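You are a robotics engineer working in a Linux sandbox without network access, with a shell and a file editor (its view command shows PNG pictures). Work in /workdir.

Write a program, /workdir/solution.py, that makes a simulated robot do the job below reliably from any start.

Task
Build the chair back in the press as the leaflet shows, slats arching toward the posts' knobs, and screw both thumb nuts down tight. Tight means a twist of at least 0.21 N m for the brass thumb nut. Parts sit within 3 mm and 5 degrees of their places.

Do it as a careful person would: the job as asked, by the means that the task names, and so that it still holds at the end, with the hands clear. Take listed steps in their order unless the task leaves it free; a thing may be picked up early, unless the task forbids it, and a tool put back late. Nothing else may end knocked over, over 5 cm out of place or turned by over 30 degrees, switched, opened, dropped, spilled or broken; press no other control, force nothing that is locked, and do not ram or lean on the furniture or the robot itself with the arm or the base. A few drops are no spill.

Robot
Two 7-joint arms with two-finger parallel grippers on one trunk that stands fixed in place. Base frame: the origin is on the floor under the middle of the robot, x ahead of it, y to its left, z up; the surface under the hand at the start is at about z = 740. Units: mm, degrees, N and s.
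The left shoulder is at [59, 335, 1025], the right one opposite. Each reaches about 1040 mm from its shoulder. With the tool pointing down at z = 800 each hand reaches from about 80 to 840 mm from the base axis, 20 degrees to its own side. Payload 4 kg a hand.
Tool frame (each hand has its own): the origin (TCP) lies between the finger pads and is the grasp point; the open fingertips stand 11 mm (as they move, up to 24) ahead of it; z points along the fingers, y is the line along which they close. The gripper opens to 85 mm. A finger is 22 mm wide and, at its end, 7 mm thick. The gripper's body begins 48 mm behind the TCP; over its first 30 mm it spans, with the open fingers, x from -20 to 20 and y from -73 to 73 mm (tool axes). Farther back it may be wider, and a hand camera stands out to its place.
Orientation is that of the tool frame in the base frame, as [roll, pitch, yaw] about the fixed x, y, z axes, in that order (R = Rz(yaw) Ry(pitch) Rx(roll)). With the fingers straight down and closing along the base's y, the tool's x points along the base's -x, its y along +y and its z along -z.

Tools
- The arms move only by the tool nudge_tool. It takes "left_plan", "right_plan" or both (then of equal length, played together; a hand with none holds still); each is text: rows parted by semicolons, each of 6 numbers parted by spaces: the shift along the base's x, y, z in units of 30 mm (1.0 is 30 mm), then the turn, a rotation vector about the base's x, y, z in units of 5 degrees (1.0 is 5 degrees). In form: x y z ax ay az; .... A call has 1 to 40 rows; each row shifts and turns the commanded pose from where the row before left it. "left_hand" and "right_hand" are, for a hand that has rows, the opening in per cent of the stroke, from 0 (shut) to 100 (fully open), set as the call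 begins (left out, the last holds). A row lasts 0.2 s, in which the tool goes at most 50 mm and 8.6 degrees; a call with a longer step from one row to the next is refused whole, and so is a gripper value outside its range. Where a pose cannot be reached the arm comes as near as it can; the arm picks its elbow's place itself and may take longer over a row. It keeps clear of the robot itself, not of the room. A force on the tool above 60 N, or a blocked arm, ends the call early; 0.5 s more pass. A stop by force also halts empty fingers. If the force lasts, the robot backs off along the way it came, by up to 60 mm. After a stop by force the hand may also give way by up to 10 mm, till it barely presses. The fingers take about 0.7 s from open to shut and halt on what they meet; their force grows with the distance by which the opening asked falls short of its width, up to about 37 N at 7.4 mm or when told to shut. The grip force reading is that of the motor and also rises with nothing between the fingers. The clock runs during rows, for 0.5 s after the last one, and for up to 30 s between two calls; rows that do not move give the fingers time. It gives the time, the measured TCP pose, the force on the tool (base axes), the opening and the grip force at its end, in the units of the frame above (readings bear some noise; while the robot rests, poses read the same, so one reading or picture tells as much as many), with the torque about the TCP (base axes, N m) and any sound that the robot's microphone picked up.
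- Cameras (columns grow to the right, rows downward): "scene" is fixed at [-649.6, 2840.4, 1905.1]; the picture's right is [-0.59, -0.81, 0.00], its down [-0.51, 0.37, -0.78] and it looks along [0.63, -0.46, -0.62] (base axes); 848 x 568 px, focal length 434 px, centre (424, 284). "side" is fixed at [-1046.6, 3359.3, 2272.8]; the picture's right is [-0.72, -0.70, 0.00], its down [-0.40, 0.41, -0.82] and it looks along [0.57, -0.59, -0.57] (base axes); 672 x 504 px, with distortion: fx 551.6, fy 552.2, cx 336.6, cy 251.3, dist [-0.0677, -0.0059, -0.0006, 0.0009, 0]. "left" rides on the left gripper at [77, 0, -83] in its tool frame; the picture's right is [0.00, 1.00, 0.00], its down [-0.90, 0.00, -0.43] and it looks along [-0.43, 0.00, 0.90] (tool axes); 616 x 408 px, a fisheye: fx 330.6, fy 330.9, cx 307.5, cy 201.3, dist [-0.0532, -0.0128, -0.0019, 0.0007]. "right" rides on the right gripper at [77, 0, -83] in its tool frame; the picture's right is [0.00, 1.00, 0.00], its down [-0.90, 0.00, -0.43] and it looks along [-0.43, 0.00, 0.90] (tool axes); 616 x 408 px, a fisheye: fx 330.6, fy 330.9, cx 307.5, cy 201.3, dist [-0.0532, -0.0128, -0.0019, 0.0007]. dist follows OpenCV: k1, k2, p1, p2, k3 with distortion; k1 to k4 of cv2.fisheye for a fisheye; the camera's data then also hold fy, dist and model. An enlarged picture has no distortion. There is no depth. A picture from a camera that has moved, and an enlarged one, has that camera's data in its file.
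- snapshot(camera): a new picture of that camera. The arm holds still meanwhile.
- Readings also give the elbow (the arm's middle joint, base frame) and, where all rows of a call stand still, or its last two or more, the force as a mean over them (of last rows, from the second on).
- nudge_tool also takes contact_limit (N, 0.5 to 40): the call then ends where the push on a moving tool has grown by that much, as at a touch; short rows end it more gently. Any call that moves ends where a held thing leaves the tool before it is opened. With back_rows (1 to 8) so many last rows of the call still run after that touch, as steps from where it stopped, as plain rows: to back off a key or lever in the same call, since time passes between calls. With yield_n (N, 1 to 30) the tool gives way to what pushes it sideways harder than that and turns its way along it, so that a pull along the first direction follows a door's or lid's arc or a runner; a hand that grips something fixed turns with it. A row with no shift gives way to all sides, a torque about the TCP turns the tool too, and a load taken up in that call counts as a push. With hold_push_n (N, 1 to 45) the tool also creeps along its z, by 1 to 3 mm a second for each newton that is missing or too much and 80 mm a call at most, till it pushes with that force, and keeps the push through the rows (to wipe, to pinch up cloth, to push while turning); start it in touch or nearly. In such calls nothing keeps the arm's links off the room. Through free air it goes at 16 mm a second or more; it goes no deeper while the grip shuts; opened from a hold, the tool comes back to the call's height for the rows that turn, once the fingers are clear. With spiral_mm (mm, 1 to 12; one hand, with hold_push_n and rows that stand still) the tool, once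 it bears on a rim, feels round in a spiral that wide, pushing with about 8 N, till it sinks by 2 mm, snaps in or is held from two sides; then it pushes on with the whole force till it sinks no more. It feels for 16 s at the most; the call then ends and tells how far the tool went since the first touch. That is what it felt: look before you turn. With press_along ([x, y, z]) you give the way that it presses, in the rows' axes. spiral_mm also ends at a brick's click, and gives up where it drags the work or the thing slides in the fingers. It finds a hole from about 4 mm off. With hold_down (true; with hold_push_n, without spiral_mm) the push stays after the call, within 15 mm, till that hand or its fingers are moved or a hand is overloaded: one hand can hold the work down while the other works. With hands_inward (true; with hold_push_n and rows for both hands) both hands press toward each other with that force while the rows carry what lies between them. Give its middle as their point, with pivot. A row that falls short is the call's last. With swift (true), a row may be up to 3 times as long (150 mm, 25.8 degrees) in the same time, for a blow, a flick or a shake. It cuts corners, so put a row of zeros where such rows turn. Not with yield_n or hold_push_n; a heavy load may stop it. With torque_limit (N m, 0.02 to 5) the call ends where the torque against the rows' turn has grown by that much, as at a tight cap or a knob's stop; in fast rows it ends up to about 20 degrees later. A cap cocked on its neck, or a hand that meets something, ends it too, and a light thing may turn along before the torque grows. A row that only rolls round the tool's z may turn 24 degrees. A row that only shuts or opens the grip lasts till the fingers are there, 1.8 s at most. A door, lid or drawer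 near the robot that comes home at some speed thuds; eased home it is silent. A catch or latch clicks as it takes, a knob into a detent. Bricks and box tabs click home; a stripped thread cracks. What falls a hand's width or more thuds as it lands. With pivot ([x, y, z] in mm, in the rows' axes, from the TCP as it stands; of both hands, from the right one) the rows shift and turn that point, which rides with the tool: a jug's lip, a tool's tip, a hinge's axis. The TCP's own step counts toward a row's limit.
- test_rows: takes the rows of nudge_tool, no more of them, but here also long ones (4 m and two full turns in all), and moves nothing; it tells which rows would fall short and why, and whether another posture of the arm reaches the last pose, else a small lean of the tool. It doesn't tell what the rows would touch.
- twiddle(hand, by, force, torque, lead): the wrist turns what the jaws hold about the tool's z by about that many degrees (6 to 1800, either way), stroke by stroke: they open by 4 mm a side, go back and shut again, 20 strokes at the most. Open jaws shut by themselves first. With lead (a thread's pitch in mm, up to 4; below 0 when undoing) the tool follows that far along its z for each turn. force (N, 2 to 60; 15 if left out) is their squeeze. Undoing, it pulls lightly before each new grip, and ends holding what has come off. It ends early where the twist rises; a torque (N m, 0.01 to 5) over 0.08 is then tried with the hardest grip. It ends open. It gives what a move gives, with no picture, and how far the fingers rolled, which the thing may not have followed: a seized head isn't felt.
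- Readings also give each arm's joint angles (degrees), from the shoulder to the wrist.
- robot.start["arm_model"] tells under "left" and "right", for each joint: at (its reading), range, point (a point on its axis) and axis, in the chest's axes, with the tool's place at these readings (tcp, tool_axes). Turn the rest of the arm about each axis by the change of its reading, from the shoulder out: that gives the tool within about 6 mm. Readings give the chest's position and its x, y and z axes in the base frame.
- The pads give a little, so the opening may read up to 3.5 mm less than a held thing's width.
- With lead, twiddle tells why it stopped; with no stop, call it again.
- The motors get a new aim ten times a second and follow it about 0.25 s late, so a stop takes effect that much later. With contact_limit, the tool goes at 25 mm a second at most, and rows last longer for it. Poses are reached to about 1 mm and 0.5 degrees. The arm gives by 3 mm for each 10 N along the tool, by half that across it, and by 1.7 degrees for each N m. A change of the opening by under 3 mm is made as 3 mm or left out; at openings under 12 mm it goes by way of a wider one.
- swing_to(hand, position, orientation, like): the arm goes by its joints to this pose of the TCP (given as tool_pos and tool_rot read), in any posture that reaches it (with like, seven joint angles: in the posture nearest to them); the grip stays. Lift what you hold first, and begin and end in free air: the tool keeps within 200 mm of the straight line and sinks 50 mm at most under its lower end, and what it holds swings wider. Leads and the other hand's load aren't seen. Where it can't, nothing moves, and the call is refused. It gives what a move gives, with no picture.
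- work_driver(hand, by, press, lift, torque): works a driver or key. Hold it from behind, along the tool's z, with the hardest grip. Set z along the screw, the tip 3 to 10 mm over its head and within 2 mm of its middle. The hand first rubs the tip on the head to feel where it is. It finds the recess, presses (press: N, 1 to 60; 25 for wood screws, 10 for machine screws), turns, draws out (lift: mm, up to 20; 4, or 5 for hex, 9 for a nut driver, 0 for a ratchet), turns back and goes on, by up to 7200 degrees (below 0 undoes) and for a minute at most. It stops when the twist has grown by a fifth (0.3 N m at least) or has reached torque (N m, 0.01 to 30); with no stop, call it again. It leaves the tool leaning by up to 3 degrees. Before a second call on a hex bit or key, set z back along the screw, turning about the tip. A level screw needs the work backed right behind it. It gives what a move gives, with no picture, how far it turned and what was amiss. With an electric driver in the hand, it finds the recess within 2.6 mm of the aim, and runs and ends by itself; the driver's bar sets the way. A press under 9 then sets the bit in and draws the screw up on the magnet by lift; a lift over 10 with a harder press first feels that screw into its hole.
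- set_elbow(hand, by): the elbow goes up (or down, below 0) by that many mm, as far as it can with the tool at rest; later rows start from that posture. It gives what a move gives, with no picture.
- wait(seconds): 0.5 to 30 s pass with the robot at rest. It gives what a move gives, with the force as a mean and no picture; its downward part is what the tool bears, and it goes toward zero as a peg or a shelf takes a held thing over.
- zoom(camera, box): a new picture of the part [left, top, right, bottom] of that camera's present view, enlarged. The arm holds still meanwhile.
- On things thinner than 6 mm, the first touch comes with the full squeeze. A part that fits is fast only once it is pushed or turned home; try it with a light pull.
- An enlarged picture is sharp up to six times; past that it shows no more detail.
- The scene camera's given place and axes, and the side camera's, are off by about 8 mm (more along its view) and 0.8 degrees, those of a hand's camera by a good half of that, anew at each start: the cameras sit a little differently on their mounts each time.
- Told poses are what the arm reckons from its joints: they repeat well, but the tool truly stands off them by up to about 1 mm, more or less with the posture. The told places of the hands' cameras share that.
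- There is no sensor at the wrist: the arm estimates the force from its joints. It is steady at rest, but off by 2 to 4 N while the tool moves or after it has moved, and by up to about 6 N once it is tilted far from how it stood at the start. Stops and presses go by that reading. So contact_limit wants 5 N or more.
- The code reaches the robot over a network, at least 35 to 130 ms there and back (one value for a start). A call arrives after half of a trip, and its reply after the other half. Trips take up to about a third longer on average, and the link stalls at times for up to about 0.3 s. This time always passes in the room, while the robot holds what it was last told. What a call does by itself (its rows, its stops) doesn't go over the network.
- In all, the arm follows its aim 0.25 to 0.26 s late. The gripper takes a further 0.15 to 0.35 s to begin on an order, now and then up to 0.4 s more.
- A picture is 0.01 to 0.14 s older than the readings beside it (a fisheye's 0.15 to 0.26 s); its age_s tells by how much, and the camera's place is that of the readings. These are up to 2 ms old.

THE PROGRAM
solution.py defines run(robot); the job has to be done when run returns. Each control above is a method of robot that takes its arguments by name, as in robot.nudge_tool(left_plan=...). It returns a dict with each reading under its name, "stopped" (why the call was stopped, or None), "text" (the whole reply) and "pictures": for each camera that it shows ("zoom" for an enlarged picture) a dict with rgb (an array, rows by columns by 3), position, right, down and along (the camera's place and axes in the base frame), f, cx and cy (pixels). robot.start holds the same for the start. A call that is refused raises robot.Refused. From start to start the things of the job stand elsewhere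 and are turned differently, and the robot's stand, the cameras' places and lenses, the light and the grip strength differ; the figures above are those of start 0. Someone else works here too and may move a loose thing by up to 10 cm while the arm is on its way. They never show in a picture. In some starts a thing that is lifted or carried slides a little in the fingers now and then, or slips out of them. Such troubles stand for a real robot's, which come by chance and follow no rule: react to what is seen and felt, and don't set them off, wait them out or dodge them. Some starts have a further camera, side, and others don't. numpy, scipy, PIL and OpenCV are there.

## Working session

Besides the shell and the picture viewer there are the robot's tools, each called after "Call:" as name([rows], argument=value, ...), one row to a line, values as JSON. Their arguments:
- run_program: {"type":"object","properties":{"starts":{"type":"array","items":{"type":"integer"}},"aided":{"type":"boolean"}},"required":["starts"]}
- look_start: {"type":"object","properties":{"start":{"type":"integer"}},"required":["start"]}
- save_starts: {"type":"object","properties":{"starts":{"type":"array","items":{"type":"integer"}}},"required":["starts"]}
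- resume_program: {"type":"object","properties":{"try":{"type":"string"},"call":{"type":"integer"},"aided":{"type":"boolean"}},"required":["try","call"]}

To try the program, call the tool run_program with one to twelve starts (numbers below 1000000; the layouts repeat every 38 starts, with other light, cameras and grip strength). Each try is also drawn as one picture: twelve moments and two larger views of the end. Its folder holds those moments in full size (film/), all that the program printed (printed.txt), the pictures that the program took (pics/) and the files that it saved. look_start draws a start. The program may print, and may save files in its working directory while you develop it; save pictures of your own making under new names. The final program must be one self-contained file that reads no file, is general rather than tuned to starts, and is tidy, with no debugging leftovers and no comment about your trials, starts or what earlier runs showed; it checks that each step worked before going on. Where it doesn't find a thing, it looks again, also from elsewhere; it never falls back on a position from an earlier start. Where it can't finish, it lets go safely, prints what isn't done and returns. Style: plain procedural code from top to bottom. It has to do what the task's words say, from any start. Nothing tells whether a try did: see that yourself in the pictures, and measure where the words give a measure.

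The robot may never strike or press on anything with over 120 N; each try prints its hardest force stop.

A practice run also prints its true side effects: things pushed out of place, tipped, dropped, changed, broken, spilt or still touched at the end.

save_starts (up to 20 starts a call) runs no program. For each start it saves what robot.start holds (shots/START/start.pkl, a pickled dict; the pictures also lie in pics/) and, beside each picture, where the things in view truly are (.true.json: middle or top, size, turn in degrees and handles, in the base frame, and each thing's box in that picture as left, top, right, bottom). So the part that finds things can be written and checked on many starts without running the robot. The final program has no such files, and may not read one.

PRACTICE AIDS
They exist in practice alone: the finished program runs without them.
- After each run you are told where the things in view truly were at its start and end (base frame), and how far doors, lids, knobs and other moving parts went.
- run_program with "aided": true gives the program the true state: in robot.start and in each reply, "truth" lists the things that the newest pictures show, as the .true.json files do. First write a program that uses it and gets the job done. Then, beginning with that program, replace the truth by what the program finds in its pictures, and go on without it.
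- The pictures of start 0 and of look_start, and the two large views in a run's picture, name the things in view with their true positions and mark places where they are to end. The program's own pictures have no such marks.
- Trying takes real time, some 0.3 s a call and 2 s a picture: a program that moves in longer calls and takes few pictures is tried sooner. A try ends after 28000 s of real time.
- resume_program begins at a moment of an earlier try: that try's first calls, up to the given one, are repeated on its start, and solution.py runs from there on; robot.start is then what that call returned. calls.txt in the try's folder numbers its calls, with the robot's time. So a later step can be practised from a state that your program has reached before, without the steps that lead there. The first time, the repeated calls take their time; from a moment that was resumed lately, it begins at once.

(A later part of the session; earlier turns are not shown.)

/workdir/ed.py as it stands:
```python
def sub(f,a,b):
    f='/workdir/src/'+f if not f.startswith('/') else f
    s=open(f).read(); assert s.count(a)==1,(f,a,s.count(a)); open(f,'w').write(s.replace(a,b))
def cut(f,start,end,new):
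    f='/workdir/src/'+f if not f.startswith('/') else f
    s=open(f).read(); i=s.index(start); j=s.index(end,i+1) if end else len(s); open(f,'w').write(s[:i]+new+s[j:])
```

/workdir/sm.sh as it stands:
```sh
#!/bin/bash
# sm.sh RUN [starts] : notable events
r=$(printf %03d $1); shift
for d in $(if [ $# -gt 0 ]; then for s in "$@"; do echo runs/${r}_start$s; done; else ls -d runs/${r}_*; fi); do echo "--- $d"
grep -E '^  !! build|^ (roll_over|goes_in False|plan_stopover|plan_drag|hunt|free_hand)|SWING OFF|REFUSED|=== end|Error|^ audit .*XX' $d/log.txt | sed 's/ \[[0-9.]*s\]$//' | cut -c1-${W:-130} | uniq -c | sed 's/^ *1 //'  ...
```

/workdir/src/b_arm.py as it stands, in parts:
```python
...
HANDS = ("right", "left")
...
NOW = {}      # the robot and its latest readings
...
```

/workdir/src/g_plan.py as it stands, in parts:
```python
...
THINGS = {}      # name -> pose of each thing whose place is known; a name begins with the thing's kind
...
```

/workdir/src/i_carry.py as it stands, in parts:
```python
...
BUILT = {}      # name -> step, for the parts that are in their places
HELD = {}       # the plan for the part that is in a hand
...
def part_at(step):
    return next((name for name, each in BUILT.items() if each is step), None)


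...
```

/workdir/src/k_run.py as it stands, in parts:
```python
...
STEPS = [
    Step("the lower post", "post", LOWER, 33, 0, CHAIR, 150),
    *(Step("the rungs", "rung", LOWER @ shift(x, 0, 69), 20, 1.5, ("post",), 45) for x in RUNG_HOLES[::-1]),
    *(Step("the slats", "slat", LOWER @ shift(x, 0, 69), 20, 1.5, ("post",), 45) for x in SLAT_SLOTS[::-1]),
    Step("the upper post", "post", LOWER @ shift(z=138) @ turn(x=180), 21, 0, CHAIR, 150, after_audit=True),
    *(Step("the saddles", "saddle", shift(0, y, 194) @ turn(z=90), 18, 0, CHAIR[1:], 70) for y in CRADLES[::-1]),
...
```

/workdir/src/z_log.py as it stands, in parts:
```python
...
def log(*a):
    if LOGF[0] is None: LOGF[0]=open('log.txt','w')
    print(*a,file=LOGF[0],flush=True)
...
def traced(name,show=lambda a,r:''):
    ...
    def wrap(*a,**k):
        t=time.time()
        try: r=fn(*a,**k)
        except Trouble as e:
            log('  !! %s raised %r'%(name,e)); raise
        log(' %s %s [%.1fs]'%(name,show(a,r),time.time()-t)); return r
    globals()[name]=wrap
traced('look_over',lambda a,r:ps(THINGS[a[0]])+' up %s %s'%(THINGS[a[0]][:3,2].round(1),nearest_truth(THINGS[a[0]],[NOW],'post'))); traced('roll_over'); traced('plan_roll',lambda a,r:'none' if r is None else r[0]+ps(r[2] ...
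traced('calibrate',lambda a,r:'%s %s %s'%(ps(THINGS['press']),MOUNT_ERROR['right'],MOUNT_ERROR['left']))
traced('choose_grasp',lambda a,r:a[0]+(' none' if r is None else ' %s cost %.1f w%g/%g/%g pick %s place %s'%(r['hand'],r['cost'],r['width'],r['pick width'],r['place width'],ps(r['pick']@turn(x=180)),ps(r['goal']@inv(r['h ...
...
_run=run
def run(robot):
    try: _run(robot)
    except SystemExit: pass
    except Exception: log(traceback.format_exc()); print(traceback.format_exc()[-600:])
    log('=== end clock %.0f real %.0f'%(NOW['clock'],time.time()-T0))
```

```bash
cd /workdir; for d in runs/0{3[6-9],4[0-4],46,48}_*; do grep -E -A400 "^  !! put_back raised Trouble\('the .* slipped|^  !! take raised Trouble\('the .* slipped" $d/log.txt | grep -E "put_back raised|^ hunt|hunt raised" | head -2 | sed 's/  !! put_back raised Trouble(.the //; s/ slipped out.*//; s/\[.*s\]//' | tr '\n' ' ' | awk -v d=$d 'NF{print d, $0}'; done 2>/dev/null | cut -c6-120; ls runs | wc -l
```

```text
038_start72 post  hunt (521.9 -6.7 753.4 y-89.6 t179.0)  
038_start73 nut  hunt (478.2 -294.3 746.8 y-79.5 t1.5)  
038_start75 bar 
043_start42 nut  hunt (507.9 -468.6 748.8 y-90.8 t0.8)  
043_start65 saddle  hunt (572.6 -238.1 754.0 y10.6 t90.0)  
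043_start73 nut  hunt (477.9 -249.6 747.5 y-98.8 t180.0)  
044_start81 nut  hunt (639.2 -2.0 746.9 y-84.6 t0.6)  
044_start83 slat  hunt (690.3 370.2 765.9 y-97.9 t90.3)  
044_start86 post  hunt (405.9 34.3 756.3 y-72.1 t135.0)  
044_start91 nut  hunt (522.9 91.4 747.5 y-90.7 t180.0)  
046_start103 bar  hunt (609.2 -25.1 749.4 y89.4 t0.1)  
046_start92 slat  hunt (392.6 250.2 755.3 y-47.1 t100.1)  
046_start93 washer  hunt (499.9 481.5 756.8 y-89.5 t7.0)  
048_start104 rung  hunt (547.8 409.6 817.3 y-84.2 t5.6)  
048_start113 post  hunt (473.1 81.5 754.0 y-89.9 t0.0)  
143
```

```bash
cd /workdir; cat > e9.py <<'EOF'
from ed import *
cut('k_run.py','def run(robot):',None,'''def trouble_with(action, *arguments):
    """Carry out an action; gives what went wrong with it, or None."""
    try:
        action(*arguments)
    except Exception as trouble:
        return str(trouble) or repr(trouble)
    return None


def run(robot):
    NOW.update(robot.start, robot=robot)
    mishaps = []
    while trouble := trouble_with(build):
        mishaps.append((len(BUILT), trouble))
        if HELD:
            trouble_with(free_hand)
        if len(mishaps) == 20 or mishaps.count(mishaps[-1]) == 4:
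            left = dict.fromkeys(step.title for step in STEPS if not part_at(step))
            print(f"Not done: {', '.join([*left, 'tightening the nuts'])} ({trouble}).")
            break
    else:
        print("The chair back is in the press and both thumb nuts are tight.")
    if "press" in THINGS:
        for hand in HANDS:
            trouble_with(park, hand)
''')
sub('z_log.py','''            log('  !! %s raised %r'%(name,e)); raise
''','''            log('  !! %s raised %r'%(name,e)); raise
        except Exception as e:
            if name in('build','free_hand'): log('  !! build CRASH Error',traceback.format_exc())
            raise
''')
EOF
python3 e9.py; python3 mk.py; timeout 300 python3 dry.py 3 | tail -3
```

```text
3 px699 py10 OK cpu 50 clock 879 sw 94 short 0 pol3 rul1 rul1 rul1 slr5 sll4 sll3 pol4 sal4 sar3 bal4 wal5 war1 nul4 l15/30/90 nur1 r15/60/120 
```

Call:
run_program(starts=[115,116,117,118,119,120,121,122,123,124,125,126], aided=true)

```text
start 115: the program ran to its end; ended at 1544 s after 989 calls; force stops 0; side effects: none; picture: runs/049_start115/film.png
truly, at the start (base frame, mm): ash chair post middle [561.0, -47.0, 754.0], turned -90.0 degrees; ash chair post middle [624.0, -101.0, 754.0], turned -91.0 degrees; short oak rung middle [617.0, 385.0, 818.0], turned -105.0 degrees; short oak rung middle [671.0, 371.0, 818.0], turned -105.0 degrees; short oak rung middle [724.0, 356.0, 818.0], turned -105.0 degrees; arched cherry slat middle [598.0, 316.0, 818.0], turned -105.0 degrees; arched cherry slat middle [652.0, 301.0, 818.0], turned -105.0 degrees; arched cherry slat middle [705.0, 287.0, 818.0], turned -105.0 degrees; walnut saddle block middle [542.0, -288.0, 752.0], turned -94.0 degrees; walnut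 saddle block middle [527.0, -366.0, 752.0], turned -126.0 degrees; press bar middle [691.0, -89.0, 750.0], turned -91.0 degrees; steel washer middle [785.0, -344.0, 756.0], turned -103.0 degrees; steel washer middle [769.0, -412.0, 756.0], turned -103.0 degrees; brass thumb nut middle [633.0, -411.0, 747.0], turned -8.0 degrees; brass thumb nut middle [503.0, -145.0, 747.0], turned -143.0 degrees
truly, at the end (base frame, mm): ash chair post middle [803.0, -47.0, 782.0], turned -90.0 degrees; ash chair post middle [804.0, -47.0, 920.0], turned -90.0 degrees; short oak rung middle [803.0, 60.0, 851.0], turned -164.0 degrees; short oak rung middle [803.0, 120.0, 851.0], turned -150.0 degrees; short oak rung middle [803.0, 0.0, 851.0], turned -150.0 degrees; arched cherry slat middle [803.0, -71.0, 851.0], turned -90.0 degrees; arched cherry slat middle [803.0, -131.0, 850.0], turned -90.0 degrees; arched cherry slat middle [804.0, -191.0, 850.0], turned -90.0 degrees; walnut saddle block middle [804.0, -155.0, 933.0], turned -90.0 degrees; walnut saddle block middle [803.0, 90.0, 934.0], turned -90.0 degrees; press bar middle [804.0, -40.0, 955.0], turned -90.0 degrees; steel washer middle [804.0, -280.0, 966.0], turned -75.0 degrees; steel washer middle [803.0, 200.0, 967.0], turned -39.0 degrees; brass thumb nut middle [803.0, -280.0, 975.0], turned 167.0 degrees; brass thumb nut middle [803.0, 200.0, 976.0], turned -16.0 degrees
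The chair back is in the press and both thumb nuts are tight.

start 116: the program ran to its end; ended at 1395 s after 869 calls; force stops 0; side effects: none; picture: runs/049_start116/film.png
truly, at the start (base frame, mm): ash chair post middle [465.0, -40.0, 754.0], turned 95.0 degrees; ash chair post middle [573.0, -22.0, 754.0], turned -89.0 degrees; short oak rung middle [454.0, 403.0, 818.0], turned -93.0 degrees; short oak rung middle [509.0, 401.0, 818.0], turned -93.0 degrees; short oak rung middle [564.0, 398.0, 818.0], turned -93.0 degrees; arched cherry slat middle [450.0, 332.0, 818.0], turned -93.0 degrees; arched cherry slat middle [505.0, 329.0, 818.0], turned -93.0 degrees; arched cherry slat middle [560.0, 326.0, 818.0], turned -93.0 degrees; walnut saddle block middle [416.0, -373.0, 752.0], turned 2.0 degrees; walnut saddle block middle [472.0, -301.0, 752.0], turned -94.0 degrees; press bar middle [634.0, 12.0, 750.0], turned -91.0 degrees; steel washer middle [670.0, -331.0, 756.0], turned -102.0 degrees; steel washer middle [656.0, -400.0, 756.0], turned -102.0 degrees; brass thumb nut middle [503.0, -415.0, 747.0], turned 46.0 degrees; brass thumb nut middle [569.0, -384.0, 747.0], turned -174.0 degrees; parts block middle [507.0, 368.0, 751.0], turned -93.0 degrees
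truly, at the end (base frame, mm): ash chair post middle [703.0, 2.0, 782.0], turned -90.0 degrees; ash chair post middle [703.0, 2.0, 919.0], turned -90.0 degrees; short oak rung middle [703.0, 169.0, 851.0], turned -120.0 degrees; short oak rung middle [703.0, 109.0, 851.0], turned -120.0 degrees; short oak rung middle [703.0, 49.0, 851.0], turned -165.0 degrees; arched cherry slat middle [703.0, -22.0, 851.0], turned -90.0 degrees; arched cherry slat middle [703.0, -82.0, 850.0], turned -90.0 degrees; arched cherry slat middle [703.0, -142.0, 850.0], turned -90.0 degrees; walnut saddle block middle [704.0, -106.0, 933.0], turned 90.0 degrees; walnut saddle block middle [703.0, 137.0, 934.0], turned -90.0 degrees; press bar middle [704.0, 10.0, 955.0], turned -90.0 degrees; steel washer middle [704.0, 250.0, 967.0], turned -53.0 degrees; steel washer middle [704.0, -230.0, 966.0], turned -83.0 degrees; brass thumb nut middle [703.0, 250.0, 976.0], turned 74.0 degrees; brass thumb nut middle [703.0, -230.0, 975.0], turned 74.0 degrees
The chair back is in the press and both thumb nuts are tight.

start 117: the program ran to its end; ended at 1261 s after 787 calls; force stops 0; side effects: none; picture: runs/049_start117/film.png
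truly, at the start (base frame, mm): ash chair post middle [454.0, 49.0, 754.0], turned -96.0 degrees; ash chair post middle [523.0, -13.0, 754.0], turned -91.0 degrees; short oak rung middle [462.0, 393.0, 818.0], turned -68.0 degrees; short oak rung middle [513.0, 413.0, 818.0], turned -68.0 degrees; short oak rung middle [564.0, 434.0, 818.0], turned -68.0 degrees; arched cherry slat middle [489.0, 326.0, 818.0], turned -68.0 degrees; arched cherry slat middle [540.0, 347.0, 818.0], turned -68.0 degrees; arched cherry slat middle [591.0, 367.0, 818.0], turned -68.0 degrees; walnut saddle block middle [503.0, -277.0, 752.0], turned -51.0 degrees; walnut saddle block middle [501.0, -353.0, 752.0], turned 95.0 degrees; press bar middle [579.0, -18.0, 750.0], turned -90.0 degrees; steel washer middle [658.0, -326.0, 756.0], turned -95.0 degrees; steel washer middle [652.0, -395.0, 756.0], turned -95.0 degrees; brass thumb nut middle [730.0, -393.0, 747.0], turned 175.0 degrees; brass thumb nut middle [577.0, -347.0, 747.0], turned -102.0 degrees
truly, at the end (base frame, mm): ash chair post middle [703.0, 3.0, 782.0], turned -90.0 degrees; ash chair post middle [703.0, 3.0, 920.0], turned -90.0 degrees; short oak rung middle [703.0, 170.0, 851.0], turned -90.0 degrees; short oak rung middle [703.0, 110.0, 851.0], turned -120.0 degrees; short oak rung middle [703.0, 50.0, 851.0], turned -105.0 degrees; arched cherry slat middle [703.0, -141.0, 850.0], turned -90.0 degrees; arched cherry slat middle [703.0, -21.0, 851.0], turned -90.0 degrees; arched cherry slat middle [703.0, -81.0, 851.0], turned -90.0 degrees; walnut saddle block middle [703.0, 140.0, 934.0], turned -90.0 degrees; walnut saddle block middle [703.0, -106.0, 933.0], turned -90.0 degrees; press bar middle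 [704.0, 10.0, 955.0], turned -90.0 degrees; steel washer middle [704.0, 250.0, 967.0], turned -114.0 degrees; steel washer middle [704.0, -230.0, 966.0], turned -52.0 degrees; brass thumb nut middle [703.0, -230.0, 975.0], turned 23.0 degrees; brass thumb nut middle [703.0, 250.0, 976.0], turned -11.0 degrees
The chair back is in the press and both thumb nuts are tight.

start 118: the program ran to its end; ended at 1542 s after 927 calls; force stops 0; side effects: none; picture: runs/049_start118/film.png
truly, at the start (base frame, mm): ash chair post middle [485.0, -1.0, 754.0], turned -88.0 degrees; ash chair post middle [593.0, -47.0, 754.0], turned -91.0 degrees; short oak rung middle [565.0, 401.0, 818.0], turned -120.0 degrees; short oak rung middle [613.0, 374.0, 818.0], turned -120.0 degrees; short oak rung middle [661.0, 347.0, 818.0], turned -120.0 degrees; arched cherry slat middle [529.0, 339.0, 818.0], turned -120.0 degrees; arched cherry slat middle [577.0, 311.0, 818.0], turned -120.0 degrees; arched cherry slat middle [625.0, 284.0, 818.0], turned -120.0 degrees; walnut saddle block middle [873.0, -462.0, 752.0], turned -132.0 degrees; walnut saddle block middle [625.0, -392.0, 752.0], turned -90.0 degrees; press bar middle [661.0, -56.0, 750.0], turned -88.0 degrees; steel washer middle [728.0, -367.0, 756.0], turned -98.0 degrees; steel washer middle [719.0, -436.0, 756.0], turned -98.0 degrees; brass thumb nut middle [594.0, -328.0, 747.0], turned 54.0 degrees; brass thumb nut middle [507.0, -468.0, 747.0], turned -125.0 degrees; parts block middle [596.0, 345.0, 751.0], turned -120.0 degrees
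truly, at the end (base frame, mm): ash chair post middle [753.0, -47.0, 782.0], turned -90.0 degrees; ash chair post middle [752.0, -47.0, 919.0], turned -90.0 degrees; short oak rung middle [753.0, 120.0, 851.0], turned -165.0 degrees; short oak rung middle [753.0, 60.0, 851.0], turned -165.0 degrees; short oak rung middle [753.0, 0.0, 851.0], turned -165.0 degrees; arched cherry slat middle [753.0, -71.0, 851.0], turned -90.0 degrees; arched cherry slat middle [753.0, -131.0, 850.0], turned -90.0 degrees; arched cherry slat middle [753.0, -191.0, 850.0], turned -90.0 degrees; walnut saddle block middle [752.0, -155.0, 933.0], turned -90.0 degrees; walnut saddle block middle [753.0, 90.0, 934.0], turned 90.0 degrees; press bar middle [754.0, -40.0, 955.0], turned -90.0 degrees; steel washer middle [754.0, 200.0, 967.0], turned -15.0 degrees; steel washer middle [753.0, -281.0, 966.0], turned -76.0 degrees; brass thumb nut middle [753.0, -280.0, 975.0], turned -150.0 degrees; brass thumb nut middle [753.0, 200.0, 976.0], turned -30.0 degrees
The chair back is in the press and both thumb nuts are tight.

start 119: the program ran to its end; ended at 1274 s after 815 calls; force stops 0; side effects: none; picture: runs/049_start119/film.png
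truly, at the start (base frame, mm): ash chair post middle [468.0, -48.0, 754.0], turned -91.0 degrees; ash chair post middle [528.0, -47.0, 754.0], turned -90.0 degrees; short oak rung middle [628.0, 336.0, 818.0], turned -88.0 degrees; short oak rung middle [683.0, 337.0, 818.0], turned -88.0 degrees; short oak rung middle [738.0, 339.0, 818.0], turned -88.0 degrees; arched cherry slat middle [630.0, 264.0, 818.0], turned -88.0 degrees; arched cherry slat middle [685.0, 266.0, 818.0], turned -88.0 degrees; arched cherry slat middle [740.0, 267.0, 818.0], turned -88.0 degrees; walnut saddle block middle [542.0, -360.0, 752.0], turned 77.0 degrees; walnut saddle block middle [466.0, -348.0, 752.0], turned 120.0 degrees; press bar middle [573.0, -42.0, 750.0], turned -90.0 degrees; steel washer middle [665.0, -384.0, 756.0], turned -73.0 degrees; steel washer middle [685.0, -451.0, 756.0], turned -73.0 degrees; brass thumb nut middle [640.0, -6.0, 747.0], turned -25.0 degrees; brass thumb nut middle [777.0, -457.0, 747.0], turned -102.0 degrees
truly, at the end (base frame, mm): ash chair post middle [703.0, -47.0, 782.0], turned -90.0 degrees; ash chair post middle [703.0, -47.0, 920.0], turned -90.0 degrees; short oak rung middle [703.0, 120.0, 851.0], turned -90.0 degrees; short oak rung middle [703.0, 60.0, 851.0], turned -120.0 degrees; short oak rung middle [703.0, 0.0, 851.0], turned -120.0 degrees; arched cherry slat middle [703.0, -71.0, 851.0], turned -90.0 degrees; arched cherry slat middle [703.0, -131.0, 851.0], turned -90.0 degrees; arched cherry slat middle [704.0, -191.0, 850.0], turned -90.0 degrees; walnut saddle block middle [704.0, -155.0, 933.0], turned 90.0 degrees; walnut saddle block middle [703.0, 90.0, 934.0], turned 90.0 degrees; press bar middle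 [704.0, -40.0, 955.0], turned -90.0 degrees; steel washer middle [704.0, 200.0, 967.0], turned -24.0 degrees; brass thumb nut middle [703.0, 200.0, 976.0], turned 30.0 degrees; brass thumb nut middle [703.0, -280.0, 975.0], turned 82.0 degrees
The chair back is in the press and both thumb nuts are tight.

start 120: the program ran to its end; ended at 1299 s after 818 calls; force stops 0; side effects: none; picture: runs/049_start120/film.png
truly, at the start (base frame, mm): ash chair post middle [398.0, -19.0, 754.0], turned -85.0 degrees; ash chair post middle [488.0, -65.0, 754.0], turned -94.0 degrees; short oak rung middle [497.0, 346.0, 818.0], turned -69.0 degrees; short oak rung middle [549.0, 366.0, 818.0], turned -69.0 degrees; short oak rung middle [600.0, 385.0, 818.0], turned -69.0 degrees; arched cherry slat middle [523.0, 279.0, 818.0], turned -69.0 degrees; arched cherry slat middle [575.0, 298.0, 818.0], turned -69.0 degrees; arched cherry slat middle [626.0, 318.0, 818.0], turned -69.0 degrees; walnut saddle block middle [361.0, -285.0, 752.0], turned -178.0 degrees; walnut saddle block middle [404.0, -417.0, 752.0], turned 169.0 degrees; press bar middle [564.0, -45.0, 750.0], turned -92.0 degrees; steel washer middle [601.0, -362.0, 756.0], turned -88.0 degrees; steel washer middle [604.0, -432.0, 756.0], turned -88.0 degrees; brass thumb nut middle [427.0, -319.0, 747.0], turned 143.0 degrees; brass thumb nut middle [498.0, -391.0, 747.0], turned -171.0 degrees
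truly, at the end (base frame, mm): ash chair post middle [653.0, -47.0, 782.0], turned -90.0 degrees; ash chair post middle [653.0, -47.0, 920.0], turned -90.0 degrees; short oak rung middle [653.0, 120.0, 851.0], turned -90.0 degrees; short oak rung middle [653.0, 60.0, 851.0], turned -91.0 degrees; short oak rung middle [653.0, 0.0, 851.0], turned -105.0 degrees; arched cherry slat middle [653.0, -191.0, 850.0], turned -90.0 degrees; arched cherry slat middle [653.0, -71.0, 851.0], turned -90.0 degrees; arched cherry slat middle [653.0, -131.0, 850.0], turned -90.0 degrees; walnut saddle block middle [653.0, 89.0, 934.0], turned 90.0 degrees; walnut saddle block middle [653.0, -155.0, 933.0], turned -90.0 degrees; press bar middle [654.0, -41.0, 955.0], turned -90.0 degrees; steel washer middle [654.0, 200.0, 967.0], turned -20.0 degrees; brass thumb nut middle [653.0, 200.0, 976.0], turned -66.0 degrees; brass thumb nut middle [653.0, -280.0, 975.0], turned 8.0 degrees
The chair back is in the press and both thumb nuts are tight.

start 121: the program ran to its end; ended at 1339 s after 871 calls; force stops 0; side effects: none; picture: runs/049_start121/film.png
truly, at the start (base frame, mm): ash chair post middle [513.0, -23.0, 754.0], turned -89.0 degrees; ash chair post middle [583.0, -66.0, 754.0], turned -85.0 degrees; short oak rung middle [635.0, 447.0, 818.0], turned -99.0 degrees; short oak rung middle [689.0, 439.0, 818.0], turned -99.0 degrees; short oak rung middle [743.0, 430.0, 818.0], turned -99.0 degrees; arched cherry slat middle [623.0, 376.0, 818.0], turned -99.0 degrees; arched cherry slat middle [677.0, 367.0, 818.0], turned -99.0 degrees; arched cherry slat middle [732.0, 359.0, 818.0], turned -99.0 degrees; walnut saddle block middle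 [646.0, -318.0, 752.0], turned 59.0 degrees; walnut saddle block middle [554.0, -320.0, 752.0], turned 115.0 degrees; press bar middle [670.0, -4.0, 750.0], turned -90.0 degrees; steel washer middle [753.0, -310.0, 756.0], turned -88.0 degrees; steel washer middle [756.0, -380.0, 756.0], turned -88.0 degrees; brass thumb nut middle [462.0, -127.0, 747.0], turned 89.0 degrees; brass thumb nut middle [826.0, -294.0, 747.0], turned -55.0 degrees
truly, at the end (base frame, mm): ash chair post middle [753.0, 3.0, 782.0], turned -90.0 degrees; ash chair post middle [754.0, 3.0, 920.0], turned -90.0 degrees; short oak rung middle [753.0, 170.0, 851.0], turned -135.0 degrees; short oak rung middle [753.0, 110.0, 851.0], turned -135.0 degrees; short oak rung middle [753.0, 50.0, 851.0], turned -150.0 degrees; arched cherry slat middle [753.0, -21.0, 851.0], turned -90.0 degrees; arched cherry slat middle [754.0, -81.0, 850.0], turned -90.0 degrees; arched cherry slat middle [754.0, -141.0, 850.0], turned -90.0 degrees; walnut saddle block middle [753.0, 138.0, 934.0], turned 90.0 degrees; walnut saddle block middle [754.0, -105.0, 933.0], turned -90.0 degrees; press bar middle [754.0, 10.0, 955.0], turned -90.0 degrees; steel washer middle [754.0, 250.0, 967.0], turned -8.0 degrees; brass thumb nut middle [753.0, 250.0, 976.0], turned -90.0 degrees; brass thumb nut middle [753.0, -230.0, 975.0], turned 61.0 degrees
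The chair back is in the press and both thumb nuts are tight.

start 122: the program ran to its end; ended at 1226 s after 724 calls; force stops 0; side effects: none; picture: runs/049_start122/film.png
truly, at the start (base frame, mm): ash chair post middle [370.0, -21.0, 754.0], turned -88.0 degrees; ash chair post middle [440.0, -75.0, 754.0], turned -89.0 degrees; short oak rung middle [453.0, 297.0, 818.0], turned -60.0 degrees; short oak rung middle [501.0, 324.0, 818.0], turned -60.0 degrees; short oak rung middle [548.0, 352.0, 818.0], turned -60.0 degrees; arched cherry slat middle [489.0, 235.0, 818.0], turned -60.0 degrees; arched cherry slat middle [536.0, 262.0, 818.0], turned -60.0 degrees; arched cherry slat middle [584.0, 289.0, 818.0], turned -60.0 degrees; walnut saddle block middle [411.0, -406.0, 752.0], turned 55.0 degrees; walnut saddle block middle [757.0, -498.0, 752.0], turned -99.0 degrees; press bar middle [509.0, -116.0, 750.0], turned -86.0 degrees; steel washer middle [545.0, -419.0, 756.0], turned -88.0 degrees; steel washer middle [547.0, -489.0, 756.0], turned -88.0 degrees; brass thumb nut middle [337.0, -326.0, 747.0], turned -27.0 degrees; brass thumb nut middle [382.0, -484.0, 747.0], turned -21.0 degrees; parts block middle [517.0, 296.0, 751.0], turned -60.0 degrees
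truly, at the end (base frame, mm): ash chair post middle [603.0, -98.0, 782.0], turned -90.0 degrees; ash chair post middle [603.0, -98.0, 920.0], turned -90.0 degrees; short oak rung middle [603.0, 69.0, 851.0], turned -90.0 degrees; short oak rung middle [603.0, 9.0, 851.0], turned -90.0 degrees; short oak rung middle [603.0, -51.0, 851.0], turned -105.0 degrees; arched cherry slat middle [603.0, -242.0, 850.0], turned -90.0 degrees; arched cherry slat middle [603.0, -182.0, 850.0], turned -90.0 degrees; arched cherry slat middle [603.0, -122.0, 851.0], turned -90.0 degrees; walnut saddle block middle [603.0, 39.0, 934.0], turned -90.0 degrees; walnut saddle block middle [603.0, -206.0, 933.0], turned -90.0 degrees; press bar middle [604.0, -90.0, 955.0], turned -90.0 degrees; steel washer middle [603.0, -330.0, 966.0], turned -69.0 degrees; steel washer middle [602.0, 149.0, 967.0], turned 128.0 degrees; brass thumb nut middle [603.0, 150.0, 976.0], turned 122.0 degrees; brass thumb nut middle [603.0, -330.0, 975.0], turned 104.0 degrees
The chair back is in the press and both thumb nuts are tight.

start 123: the program ran to its end; ended at 1287 s after 802 calls; force stops 0; side effects: none; picture: runs/049_start123/film.png
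truly, at the start (base frame, mm): ash chair post middle [376.0, -82.0, 754.0], turned -91.0 degrees; ash chair post middle [480.0, 5.0, 754.0], turned -80.0 degrees; short oak rung middle [546.0, 347.0, 818.0], turned -84.0 degrees; short oak rung middle [601.0, 352.0, 818.0], turned -84.0 degrees; short oak rung middle [655.0, 358.0, 818.0], turned -84.0 degrees; arched cherry slat middle [553.0, 275.0, 818.0], turned -84.0 degrees; arched cherry slat middle [608.0, 281.0, 818.0], turned -84.0 degrees; arched cherry slat middle [663.0, 286.0, 818.0], turned -84.0 degrees; walnut saddle block middle [471.0, -295.0, 752.0], turned 105.0 degrees; walnut saddle block middle [384.0, -367.0, 752.0], turned 162.0 degrees; press bar middle [575.0, -28.0, 750.0], turned -89.0 degrees; steel washer middle [625.0, -373.0, 756.0], turned -83.0 degrees; steel washer middle [633.0, -443.0, 756.0], turned -83.0 degrees; brass thumb nut middle [474.0, -451.0, 747.0], turned 38.0 degrees; brass thumb nut middle [539.0, -368.0, 747.0], turned 130.0 degrees
truly, at the end (base frame, mm): ash chair post middle [653.0, -47.0, 782.0], turned -90.0 degrees; ash chair post middle [653.0, -47.0, 920.0], turned -90.0 degrees; short oak rung middle [653.0, 120.0, 851.0], turned -105.0 degrees; short oak rung middle [653.0, 60.0, 851.0], turned -120.0 degrees; short oak rung middle [653.0, 0.0, 851.0], turned -120.0 degrees; arched cherry slat middle [653.0, -71.0, 851.0], turned -90.0 degrees; arched cherry slat middle [653.0, -131.0, 850.0], turned -90.0 degrees; arched cherry slat middle [653.0, -191.0, 850.0], turned -90.0 degrees; walnut saddle block middle [653.0, 90.0, 934.0], turned 90.0 degrees; walnut saddle block middle [653.0, -156.0, 933.0], turned -90.0 degrees; press bar middle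 [654.0, -40.0, 955.0], turned -90.0 degrees; steel washer middle [653.0, 200.0, 967.0], turned -7.0 degrees; brass thumb nut middle [653.0, -280.0, 975.0], turned -115.0 degrees; brass thumb nut middle [653.0, 200.0, 976.0], turned -6.0 degrees
The chair back is in the press and both thumb nuts are tight.

start 124: the program ran to its end; ended at 1298 s after 820 calls; force stops 0; side effects: none; picture: runs/049_start124/film.png
truly, at the start (base frame, mm): ash chair post middle [390.0, 56.0, 754.0], turned 91.0 degrees; ash chair post middle [486.0, 24.0, 754.0], turned -90.0 degrees; short oak rung middle [415.0, 392.0, 818.0], turned -73.0 degrees; short oak rung middle [468.0, 408.0, 818.0], turned -73.0 degrees; short oak rung middle [521.0, 424.0, 818.0], turned -73.0 degrees; arched cherry slat middle [436.0, 323.0, 818.0], turned -73.0 degrees; arched cherry slat middle [489.0, 339.0, 818.0], turned -73.0 degrees; arched cherry slat middle [541.0, 355.0, 818.0], turned -73.0 degrees; walnut saddle block middle [402.0, -233.0, 752.0], turned -53.0 degrees; walnut saddle block middle [442.0, -307.0, 752.0], turned 34.0 degrees; press bar middle [564.0, -21.0, 750.0], turned -96.0 degrees; steel washer middle [558.0, -326.0, 756.0], turned -81.0 degrees; steel washer middle [569.0, -395.0, 756.0], turned -81.0 degrees; brass thumb nut middle [682.0, -307.0, 747.0], turned -85.0 degrees; brass thumb nut middle [476.0, -380.0, 747.0], turned 108.0 degrees
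truly, at the end (base frame, mm): ash chair post middle [653.0, 3.0, 782.0], turned -90.0 degrees; ash chair post middle [654.0, 2.0, 920.0], turned -90.0 degrees; short oak rung middle [654.0, 169.0, 851.0], turned -90.0 degrees; short oak rung middle [653.0, 109.0, 851.0], turned -90.0 degrees; short oak rung middle [653.0, 49.0, 851.0], turned -120.0 degrees; arched cherry slat middle [654.0, -22.0, 851.0], turned -90.0 degrees; arched cherry slat middle [654.0, -82.0, 851.0], turned -90.0 degrees; arched cherry slat middle [654.0, -142.0, 850.0], turned -90.0 degrees; walnut saddle block middle [654.0, 139.0, 934.0], turned -90.0 degrees; walnut saddle block middle [654.0, -105.0, 933.0], turned 90.0 degrees; press bar middle [654.0, 10.0, 955.0], turned -90.0 degrees; steel washer middle [654.0, 249.0, 967.0], turned -98.0 degrees; steel washer middle [654.0, -230.0, 966.0], turned -45.0 degrees; brass thumb nut middle [653.0, -230.0, 975.0], turned 84.0 degrees; brass thumb nut middle [653.0, 250.0, 976.0], turned 180.0 degrees
The chair back is in the press and both thumb nuts are tight.

start 125: the program ran to its end; ended at 1363 s after 853 calls; force stops 0; side effects: none; picture: runs/049_start125/film.png
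truly, at the start (base frame, mm): ash chair post middle [530.0, 37.0, 754.0], turned -89.0 degrees; ash chair post middle [611.0, 39.0, 754.0], turned -90.0 degrees; short oak rung middle [568.0, 411.0, 818.0], turned -84.0 degrees; short oak rung middle [622.0, 417.0, 818.0], turned -84.0 degrees; short oak rung middle [677.0, 423.0, 818.0], turned -84.0 degrees; arched cherry slat middle [575.0, 339.0, 818.0], turned -84.0 degrees; arched cherry slat middle [630.0, 345.0, 818.0], turned -84.0 degrees; arched cherry slat middle [685.0, 351.0, 818.0], turned -84.0 degrees; walnut saddle block middle [531.0, -281.0, 752.0], turned -147.0 degrees; walnut saddle block middle [538.0, -389.0, 752.0], turned 56.0 degrees; press bar middle [672.0, -22.0, 750.0], turned -89.0 degrees; steel washer middle [708.0, -332.0, 756.0], turned -78.0 degrees; steel washer middle [722.0, -400.0, 756.0], turned -78.0 degrees; brass thumb nut middle [611.0, -256.0, 747.0], turned 91.0 degrees; brass thumb nut middle [464.0, -88.0, 747.0], turned 77.0 degrees
truly, at the end (base frame, mm): ash chair post middle [753.0, 3.0, 782.0], turned -90.0 degrees; ash chair post middle [753.0, 3.0, 920.0], turned -90.0 degrees; short oak rung middle [753.0, 170.0, 851.0], turned -135.0 degrees; short oak rung middle [753.0, 110.0, 851.0], turned -135.0 degrees; short oak rung middle [753.0, 50.0, 851.0], turned -120.0 degrees; arched cherry slat middle [753.0, -21.0, 851.0], turned -90.0 degrees; arched cherry slat middle [753.0, -81.0, 850.0], turned -90.0 degrees; arched cherry slat middle [753.0, -141.0, 850.0], turned -90.0 degrees; walnut saddle block middle [753.0, 140.0, 934.0], turned -90.0 degrees; walnut saddle block middle [754.0, -105.0, 933.0], turned 90.0 degrees; press bar middle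 [753.0, 10.0, 955.0], turned -90.0 degrees; steel washer middle [754.0, 250.0, 967.0], turned -106.0 degrees; steel washer middle [754.0, -230.0, 966.0], turned -51.0 degrees; brass thumb nut middle [753.0, -230.0, 975.0], turned -66.0 degrees; brass thumb nut middle [753.0, 250.0, 976.0], turned -72.0 degrees
The chair back is in the press and both thumb nuts are tight.

start 126: the program ran to its end; ended at 1262 s after 793 calls; force stops 0; side effects: none; picture: runs/049_start126/film.png
truly, at the start (base frame, mm): ash chair post middle [399.0, -7.0, 754.0], turned 97.0 degrees; ash chair post middle [486.0, -4.0, 754.0], turned -91.0 degrees; short oak rung middle [502.0, 395.0, 818.0], turned -83.0 degrees; short oak rung middle [557.0, 402.0, 818.0], turned -83.0 degrees; short oak rung middle [611.0, 409.0, 818.0], turned -83.0 degrees; arched cherry slat middle [511.0, 324.0, 818.0], turned -83.0 degrees; arched cherry slat middle [566.0, 331.0, 818.0], turned -83.0 degrees; arched cherry slat middle [621.0, 338.0, 818.0], turned -83.0 degrees; walnut saddle block middle [479.0, -268.0, 752.0], turned -25.0 degrees; walnut saddle block middle [450.0, -369.0, 752.0], turned 75.0 degrees; press bar middle [573.0, -8.0, 750.0], turned -95.0 degrees; steel washer middle [616.0, -354.0, 756.0], turned -81.0 degrees; steel washer middle [626.0, -423.0, 756.0], turned -81.0 degrees; brass thumb nut middle [704.0, -402.0, 747.0], turned 91.0 degrees; brass thumb nut middle [539.0, -414.0, 747.0], turned 160.0 degrees
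truly, at the end (base frame, mm): ash chair post middle [653.0, -48.0, 782.0], turned -90.0 degrees; ash chair post middle [654.0, -48.0, 920.0], turned -90.0 degrees; short oak rung middle [653.0, 119.0, 851.0], turned -135.0 degrees; short oak rung middle [653.0, 59.0, 851.0], turned -150.0 degrees; short oak rung middle [653.0, -1.0, 851.0], turned -120.0 degrees; arched cherry slat middle [653.0, -72.0, 851.0], turned -90.0 degrees; arched cherry slat middle [653.0, -132.0, 850.0], turned -90.0 degrees; arched cherry slat middle [653.0, -192.0, 850.0], turned -90.0 degrees; walnut saddle block middle [653.0, 90.0, 934.0], turned 90.0 degrees; walnut saddle block middle [654.0, -155.0, 933.0], turned -90.0 degrees; press bar middle [653.0, -40.0, 955.0], turned -90.0 degrees; steel washer middle [654.0, -280.0, 966.0], turned -110.0 degrees; steel washer middle [654.0, 200.0, 967.0], turned -23.0 degrees; brass thumb nut middle [653.0, -280.0, 975.0], turned -111.0 degrees; brass thumb nut middle [653.0, 200.0, 976.0], turned -22.0 degrees
The chair back is in the press and both thumb nuts are tight.
```

```bash
cd /workdir; N=8 ./sm.sh 49 | grep -v -E "REFUSED|SWING OFF"; awk '/=== 8 built/,/=== 10 built/' runs/049_start116/log.txt | grep -vE "route|look_at" | cut -c1-215 | head -70
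```

```text
--- runs/049_start115
 plan_stopover (505.7 243.7 754.0 y-83.4 t0.0)
      2  roll_over 
  !! build raised Trouble('could not get hold of the saddle')
=== end clock 1544 real 2326
--- runs/049_start116
 plan_stopover none
 plan_drag left (630.0 12.7 794.0 y-30.0 t150.0) [-27.05  -7.25   0.  ]
  !! build raised Trouble('the bar slipped out of the fingers')
 free_hand 
 hunt (608.3 4.3 750.0 y-90.1 t0.0)
=== end clock 1395 real 2204
--- runs/049_start117
=== end clock 1261 real 1963
--- runs/049_start118
  !! build raised Trouble('the post slipped out of the fingers')
 free_hand 
 hunt (588.9 -48.7 753.7 y-89.8 t178.1)
 plan_stopover none
 plan_drag right (870.5 -460.5 798.0 y-15.0 t150.0) [-19.8  19.8   0. ]
  !! build raised Trouble('the nut slipped out of the fingers')
 free_hand 
--- runs/049_start119
=== end clock 1274 real 1945
--- runs/049_start120
=== end clock 1299 real 2029
--- runs/049_start121
 goes_in False
=== end clock 1339 real 2082
--- runs/049_start122
=== end clock 1226 real 1862
--- runs/049_start123
=== end clock 1287 real 1983
--- runs/049_start124
  !! build raised Trouble('stopped (right hand): the held thing left the tool; the commanded pose is now the measured one')
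 free_hand 
 hunt (461.0 -228.7 754.0 y-33.3 t90.0)
=== end clock 1298 real 1998
--- runs/049_start125
=== end clock 1363 real 2147
--- runs/049_start126
=== end clock 1262 real 1985
=== 8 built, at call 290 clock 437 real 673 missing []
 search  [0.0s]
 sits saddle 0 False [-287.  -514.5 -182.     0.     0.   -88.2] [0.0s]
 sits saddle 1 False [-232.3 -442.3 -182.     0.     0.   175.6] [0.0s]
 sits saddle 0 False [-286.9 -269.5 -182.     0.     0.   -88.2] [0.0s]
 sits saddle 1 False [-232.1 -197.3 -182.     0.     0.   175.6] [0.0s]
 choose_grasp saddle 0 left cost 4.0 w28/44/44 pick (416.0 -366.7 780.3 y-88.3 t30.0) place (695.0 139.5 962.3 y-0.0 t30.0) [0.9s]
 choose_grasp saddle 1 left cost 3.8 w50/66/66 pick (471.2 -299.4 764.9 y-94.5 t30.0) place (703.3 142.9 946.9 y-90.0 t30.0) [0.9s]
   #291 442s swing r [490.9, -306.1, 1119.4] [174.3, -27.9, 13.3] F [0.3, 0.0, 3.4] T [0.04, 0.43, -0.11] w 85.2 J [28, -4, 22, 103, 4, 52, 4]  
   #292 444s swing r [322.0, -328.3, 1271.2] [-179.9, -30.3, 0.2] F [0.4, 0.5, 0.5] T [0.1, 0.0, -0.11] w 85.2 J [0, -25, 0, 90, 0, 84, 0]  
   #293 445s nudge r [322.4, -328.4, 1271.0] [-179.9, -30.2, 0.2] F [0.3, 0.5, 0.7] T [0.09, 0.0, -0.11] w 85.2 J [0, -25, 0, 90, 0, 84, 0]  
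   #294 447s swing l [666.0, -95.9, 1024.1] [177.8, -40.7, -82.5] F [0.4, -3.2, -1.0] T [0.49, -0.18, 0.16] w 43.6 J [10, 52, -29, 46, -13, 63, 61]  
   #295 449s swing l [473.3, -264.6, 825.5] [180.0, -29.9, -94.4] F [0.3, -1.5, -1.3] T [0.15, -0.07, 0.12] w 43.6 J [33, 59, -28, 66, 2, 37, 48]  
   #296 450s nudge l [473.8, -264.5, 825.8] [179.9, -30.0, -94.4] F [0.3, -1.5, -1.3] T [0.15, -0.07, 0.12] w 43.6 J [33, 59, -28, 65, 2, 37, 48]  
 go left [13.1s]
   #297 451s nudge l [473.8, -264.5, 825.8] [179.9, -30.0, -94.4] F [0.3, -1.5, -1.3] T [0.16, -0.07, 0.12] w 65.7 J [33, 59, -28, 65, 2, 37, 48] {'left_hand': 77.65} 
  fit161 still_there saddle 1 l sure 0.89 ev 66 moved [0.1 1.1 0.  0.  0.  0. ] -> (471.1 -301.7 752.0 y-94.4 t0.0) true saddle d[-0.9 -0.7  0. ] y-94.0 t0 [0.0s]
   #299 452s nudge l [473.0, -275.8, 803.7] [179.9, -30.0, -94.4] F [0.8, -2.2, 0.4] T [0.3, -0.03, 0.03] w 65.7 J [34, 61, -28, 64, 3, 36, 48]  
   #300 455s nudge l [470.8, -297.5, 764.5] [179.9, -29.9, -94.4] F [0.7, -2.7, 0.2] T [0.43, -0.1, 0.05] w 65.7 J [36, 66, -27, 60, 3, 35, 48] {'contact_limit': 10} 
   #301 457s nudge l [470.8, -297.6, 764.9] [179.9, -29.9, -94.4] F [1.0, -1.6, -0.2] T [0.26, -0.16, 0.07] w 50.1 J [36, 66, -27, 60, 3, 35, 48] {'left_hand': 0.0} 
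   #302 458s nudge l [470.8, -297.6, 815.3] [179.9, -29.9, -94.4] F [0.5, -2.4, -2.4] T [0.37, 0.04, 0.07] w 50.1 J [36, 62, -27, 59, 3, 39, 46]  
 take  [24.0s]
   #303 462s swing l [592.5, -37.6, 1055.1] [174.4, -27.8, -93.3] F [-0.2, -3.0, 0.0] T [0.48, -0.28, 0.05] w 50.1 J [14, 46, -19, 42, -13, 85, 67]  
   #304 464s swing l [703.6, 143.1, 989.8] [180.0, -30.1, -90.1] F [-0.1, -3.3, -0.8] T [0.6, -0.28, 0.12] w 50.1 J [-2, 53, -16, 42, -16, 82, 84]  
   #305 464s nudge l [703.6, 143.1, 989.8] [180.0, -30.1, -90.1] F [-0.1, -3.3, -0.8] T [0.59, -0.28, 0.12] w 50.1 J [-2, 53, -16, 42, -16, 82, 84]  
 go left [8.5s]
   #306 467s swing r [576.6, -48.9, 1074.3] [-142.7, -2.2, -32.9] F [0.0, 0.2, 0.2] T [-0.05, 0.02, 0.15] w 85.2 J [16, 18, -1, 91, -30, 43, -32]  
   #307 468s nudge r [576.5, -49.2, 1074.7] [-142.7, -2.3, -32.9] F [-0.1, 0.5, 0.3] T [-0.08, 0.01, 0.12] w 85.2 J [16, 18, -1, 91, -30, 43, -32]  
  fit162 bearings  l sure 0.70 ev 21 moved [-0.  -1.5  0.1  0.   0.   0. ] -> (703.2 138.0 922.1 y0.0 t0.0)  [0.0s]
  fit163 bearings  r sure 0.50 ev 19 moved [ 2.4 -0.   0.2  0.   0.  -0. ] -> (729.9 125.5 922.2 y-0.0 t0.0)  [0.0s]
  fit164 measure_hold saddle 1 lr sure 0.33 ev 51 moved [-0.3  3.  -1.6 -4.9 -0.  -0.1] -> (703.3 142.8 975.3 y-90.2 t5.0) true saddle d[0.3 2.8 0.3] y-90.0 t5 [0.1s]
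  fit165 measure_hold saddle 1 lr sure 0.61 ev 50 moved [-0.2 -0.3  0.3 -5.5 -0.  -0.1] -> (703.4 139.5 977.2 y-90.2 t5.6) true saddle d[ 0.4 -0.5  2.2] y-90.0 t5 [0.1s]
   #310 470s nudge l [725.8, 165.4, 989.3] [180.0, -30.1, -90.1] F [1.2, -3.1, -0.5] T [0.38, -0.05, 0.15] w 50.1 J [-3, 57, -16, 32, -16, 88, 85]  
   #311 473s swing r [558.5, -49.3, 1007.6] [-160.1, -23.2, -28.0] F [0.4, -1.9, 1.7] T [0.14, 0.14, 0.15] w 85.2 J [51, 20, 23, 98, 0, 33, -56]  
   #312 475s swing r [537.2, 8.4, 1051.5] [-166.7, -47.1, -12.9] F [3.1, -2.1, 2.3] T [0.19, 0.27, 0.23] w 85.2 J [88, 23, 49, 104, 31, 24, -78]  
   #313 476s nudge r [537.3, 8.2, 1051.3] [-166.6, -47.1, -13.0] F [3.2, -2.2, 2.5] T [0.2, 0.28, 0.24] w 85.2 J [88, 23, 49, 104, 31, 24, -78]  
  fit166 bearings  l sure 0.55 ev 6 moved [-0.4 -1.7 -0.   0.   0.   0. ] -> (702.9 137.8 922.0 y0.0 t0.0)  [0.1s]
  fit167 bearings  r sure 0.76 ev 37 moved [1.3 1.8 0.3 0.  0.  0. ] -> (728.8 127.3 922.3 y0.0 t0.0)  [0.0s]
  fit168 measure_hold saddle 1 lr sure 0.42 ev 52 moved [-0.2  2.1 -1.5 -5.2  0.  -0.1] -> (725.6 163.9 975.5 y-90.2 t5.3) true saddle d[-0.4  1.9  0.5] y-90.0 t5 [0.1s]
  fit169 measure_hold saddle 1 lr sure 0.42 ev 51 moved [-0.1  2.2 -1.6 -5.3 -0.  -0.1] -> (725.7 164.0 975.4 y-90.2 t5.4) true saddle d[-0.3  2.   0.4] y-90.0 t5 [0.1s]
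   #316 478s nudge l [702.6, 139.6, 966.9] [-179.8, -24.9, -90.2] F [0.1, -3.6, 1.9] T [0.71, -0.06, 0.01] w 50.1 J [0, 53, -14, 44, -13, 80, 83]  
   #317 478s nudge l [703.7, 139.1, 965.9] [179.7, -24.7, -89.9] F [0.1, -2.2, 0.6] T [0.43, 0.02, 0.05] w 50.1 J [0, 53, -14, 42, -13, 81, 82]  
   #318 480s nudge l [702.4, 139.1, 967.2] [-179.9, -24.8, -89.8] F [-0.6, -2.2, -1.1] T [0.36, -0.12, 0.08] w 50.1 J [0, 53, -14, 43, -13, 80, 82]  
   #319 481s nudge l [703.3, 139.2, 949.3] [-179.8, -25.0, -89.8] F [0.5, -1.8, 1.6] T [0.11, -0.03, 0.04] w 50.1 J [0, 53, -14, 46, -13, 77, 83] {'contact_limit': 11} 
  fit170 measure_hold saddle 1 lr sure 0.51 ev 55 moved [-0.  -0.2 -0.6 -0.3  0.  -0.1] -> (703.2 139.0 934.2 y-89.9 t0.5) true saddle d[0.2 2.  0.2] y-90.0 t0 [0.1s]
  fit171 measure_hold saddle 1 lr sure 0.50 ev 55 moved [ 0.  -0.1 -0.6 -0.3 -0.  -0.1] -> (703.2 139.0 934.2 y-89.9 t0.5) true saddle d[0.2 2.  0.2] y-90.0 t0 [0.1s]
 sits saddle 1 True [ 0.3 -0.5  0.2 -0.5 -0.2  0.1] [0.0s]
 goes_in True [5.8s]
   #322 482s nudge l [702.1, 139.8, 947.0] [-179.8, -25.0, -89.8] F [0.0, -2.6, -0.2] T [0.35, -0.13, 0.04] w 66.0 J [0, 53, -14, 46, -13, 76, 84] {'left_hand': 77.65} 
   #323 484s nudge l [702.4, 168.7, 1010.2] [-179.8, -25.0, -89.8] F [0.1, -3.2, -0.3] T [0.5, -0.28, 0.08] w 66.0 J [-1, 52, -14, 38, -13, 87, 82]  
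  fit172 look_for saddle 1 lr sure 0.48 ev 71 moved [-0.1 -0.6  0.7 -0.8 -0.3  0.1] -> (702.8 138.9 934.7 y-90.0 t0.8) true saddle d[-0.2  1.9  0.7] y-90.0 t0 [0.1s]
  fit173 look_for saddle 1 lr sure 0.48 ev 71 moved [-0.1 -0.6  0.7 -0.8 -0.3  0.1] -> (702.8 138.8 934.7 y-90.0 t0.8) true saddle d[-0.2  1.8  0.7] y-90.0 t0 [0.1s]
 sits saddle 1 True [-0.1 -0.6  0.7 -0.8 -0.3  0.1] [0.0s]
 put  [48.8s]
=== 9 built, at call 325 clock 484 real 747 missing []
 search  [0.0s]
 sits saddle 0 False [-286.9 -269.5 -182.     0.     0.   -88.2] [0.0s]
 choose_grasp saddle 0 right cost 2.5 w28/44/44 pick (416.1 -369.4 781.2 y-88.3 t20.0) place (697.6 -105.5 963.2 y-0.0 t20.0) [1.8s]
   #326 488s swing r [414.3, -345.6, 846.6] [-179.7, -19.9, -88.1] F [-1.5, -2.3, 0.3] T [0.28, -0.28, 0.14] w 85.2 J [47, 32, 46, 121, -4, 36, -89]  
   #327 489s nudge r [415.1, -345.2, 846.9] [-179.7, -19.9, -88.1] F [-1.3, -2.1, 0.0] T [0.21, -0.2, 0.08] w 85.2 J [47, 32, 46, 121, -4, 36, -89]  
 go right [3.2s]
   #328 490s nudge r [415.2, -345.1, 846.9] [-179.7, -19.9, -88.5] F [-1.4, -2.3, -0.1] T [0.3, -0.21, -0.01] w 43.9 J [47, 32, 46, 121, -5, 36, -90] {'right_hand': 51.76} 
  fit174 still_there saddle 0 r sure 0.83 ev 44 moved [1.3 1.7 0.  0.  0.  0.1] -> (417.6 -373.3 752.0 y1.8 t0.0) true saddle d[ 1.6 -0.3  0. ] y2.0 t0 [0.0s]
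   #330 491s nudge r [416.1, -352.7, 823.0] [-179.9, -20.0, -88.2] F [-1.8, -1.4, 0.3] T [0.07, -0.31, 0.13] w 43.9 J [44, 35, 43, 122, -6, 32, -88]  
   #331 492s nudge r [417.5, -351.9, 824.3] [-179.9, -20.0, -88.2] F [-1.4, -1.0, 0.1] T [-0.05, -0.32, 0.13] w 43.9 J [44, 35, 43, 122, -6, 32, -88]  
   #332 493s nudge r [417.4, -352.0, 823.0] [-179.9, -20.0, -88.2] F [-1.9, -0.5, 0.3] T [-0.07, -0.37, 0.17] w 43.9 J [44, 35, 43, 122, -7, 32, -88]  
   #333 496s nudge r [416.6, -367.4, 781.3] [-180.0, -20.1, -88.2] F [0.0, -0.7, 0.8] T [0.05, 0.05, 0.03] w 43.9 J [38, 40, 38, 124, -10, 24, -85] {'contact_limit': 10} 
   #334 498s nudge r [416.6, -367.3, 781.5] [-179.9, -20.0, -88.2] F [0.1, -0.7, 1.1] T [0.06, 0.06, 0.02] w 27.9 J [38, 40, 38, 124, -10, 24, -85] {'right_hand': 0.0} 
   #335 499s nudge r [416.2, -367.4, 831.5] [-179.9, -20.1, -88.2] F [-0.8, -1.2, -0.7] T [0.2, -0.1, 0.06] w 27.9 J [42, 34, 44, 122, -6, 32, -86]  
 take  [13.7s]
```

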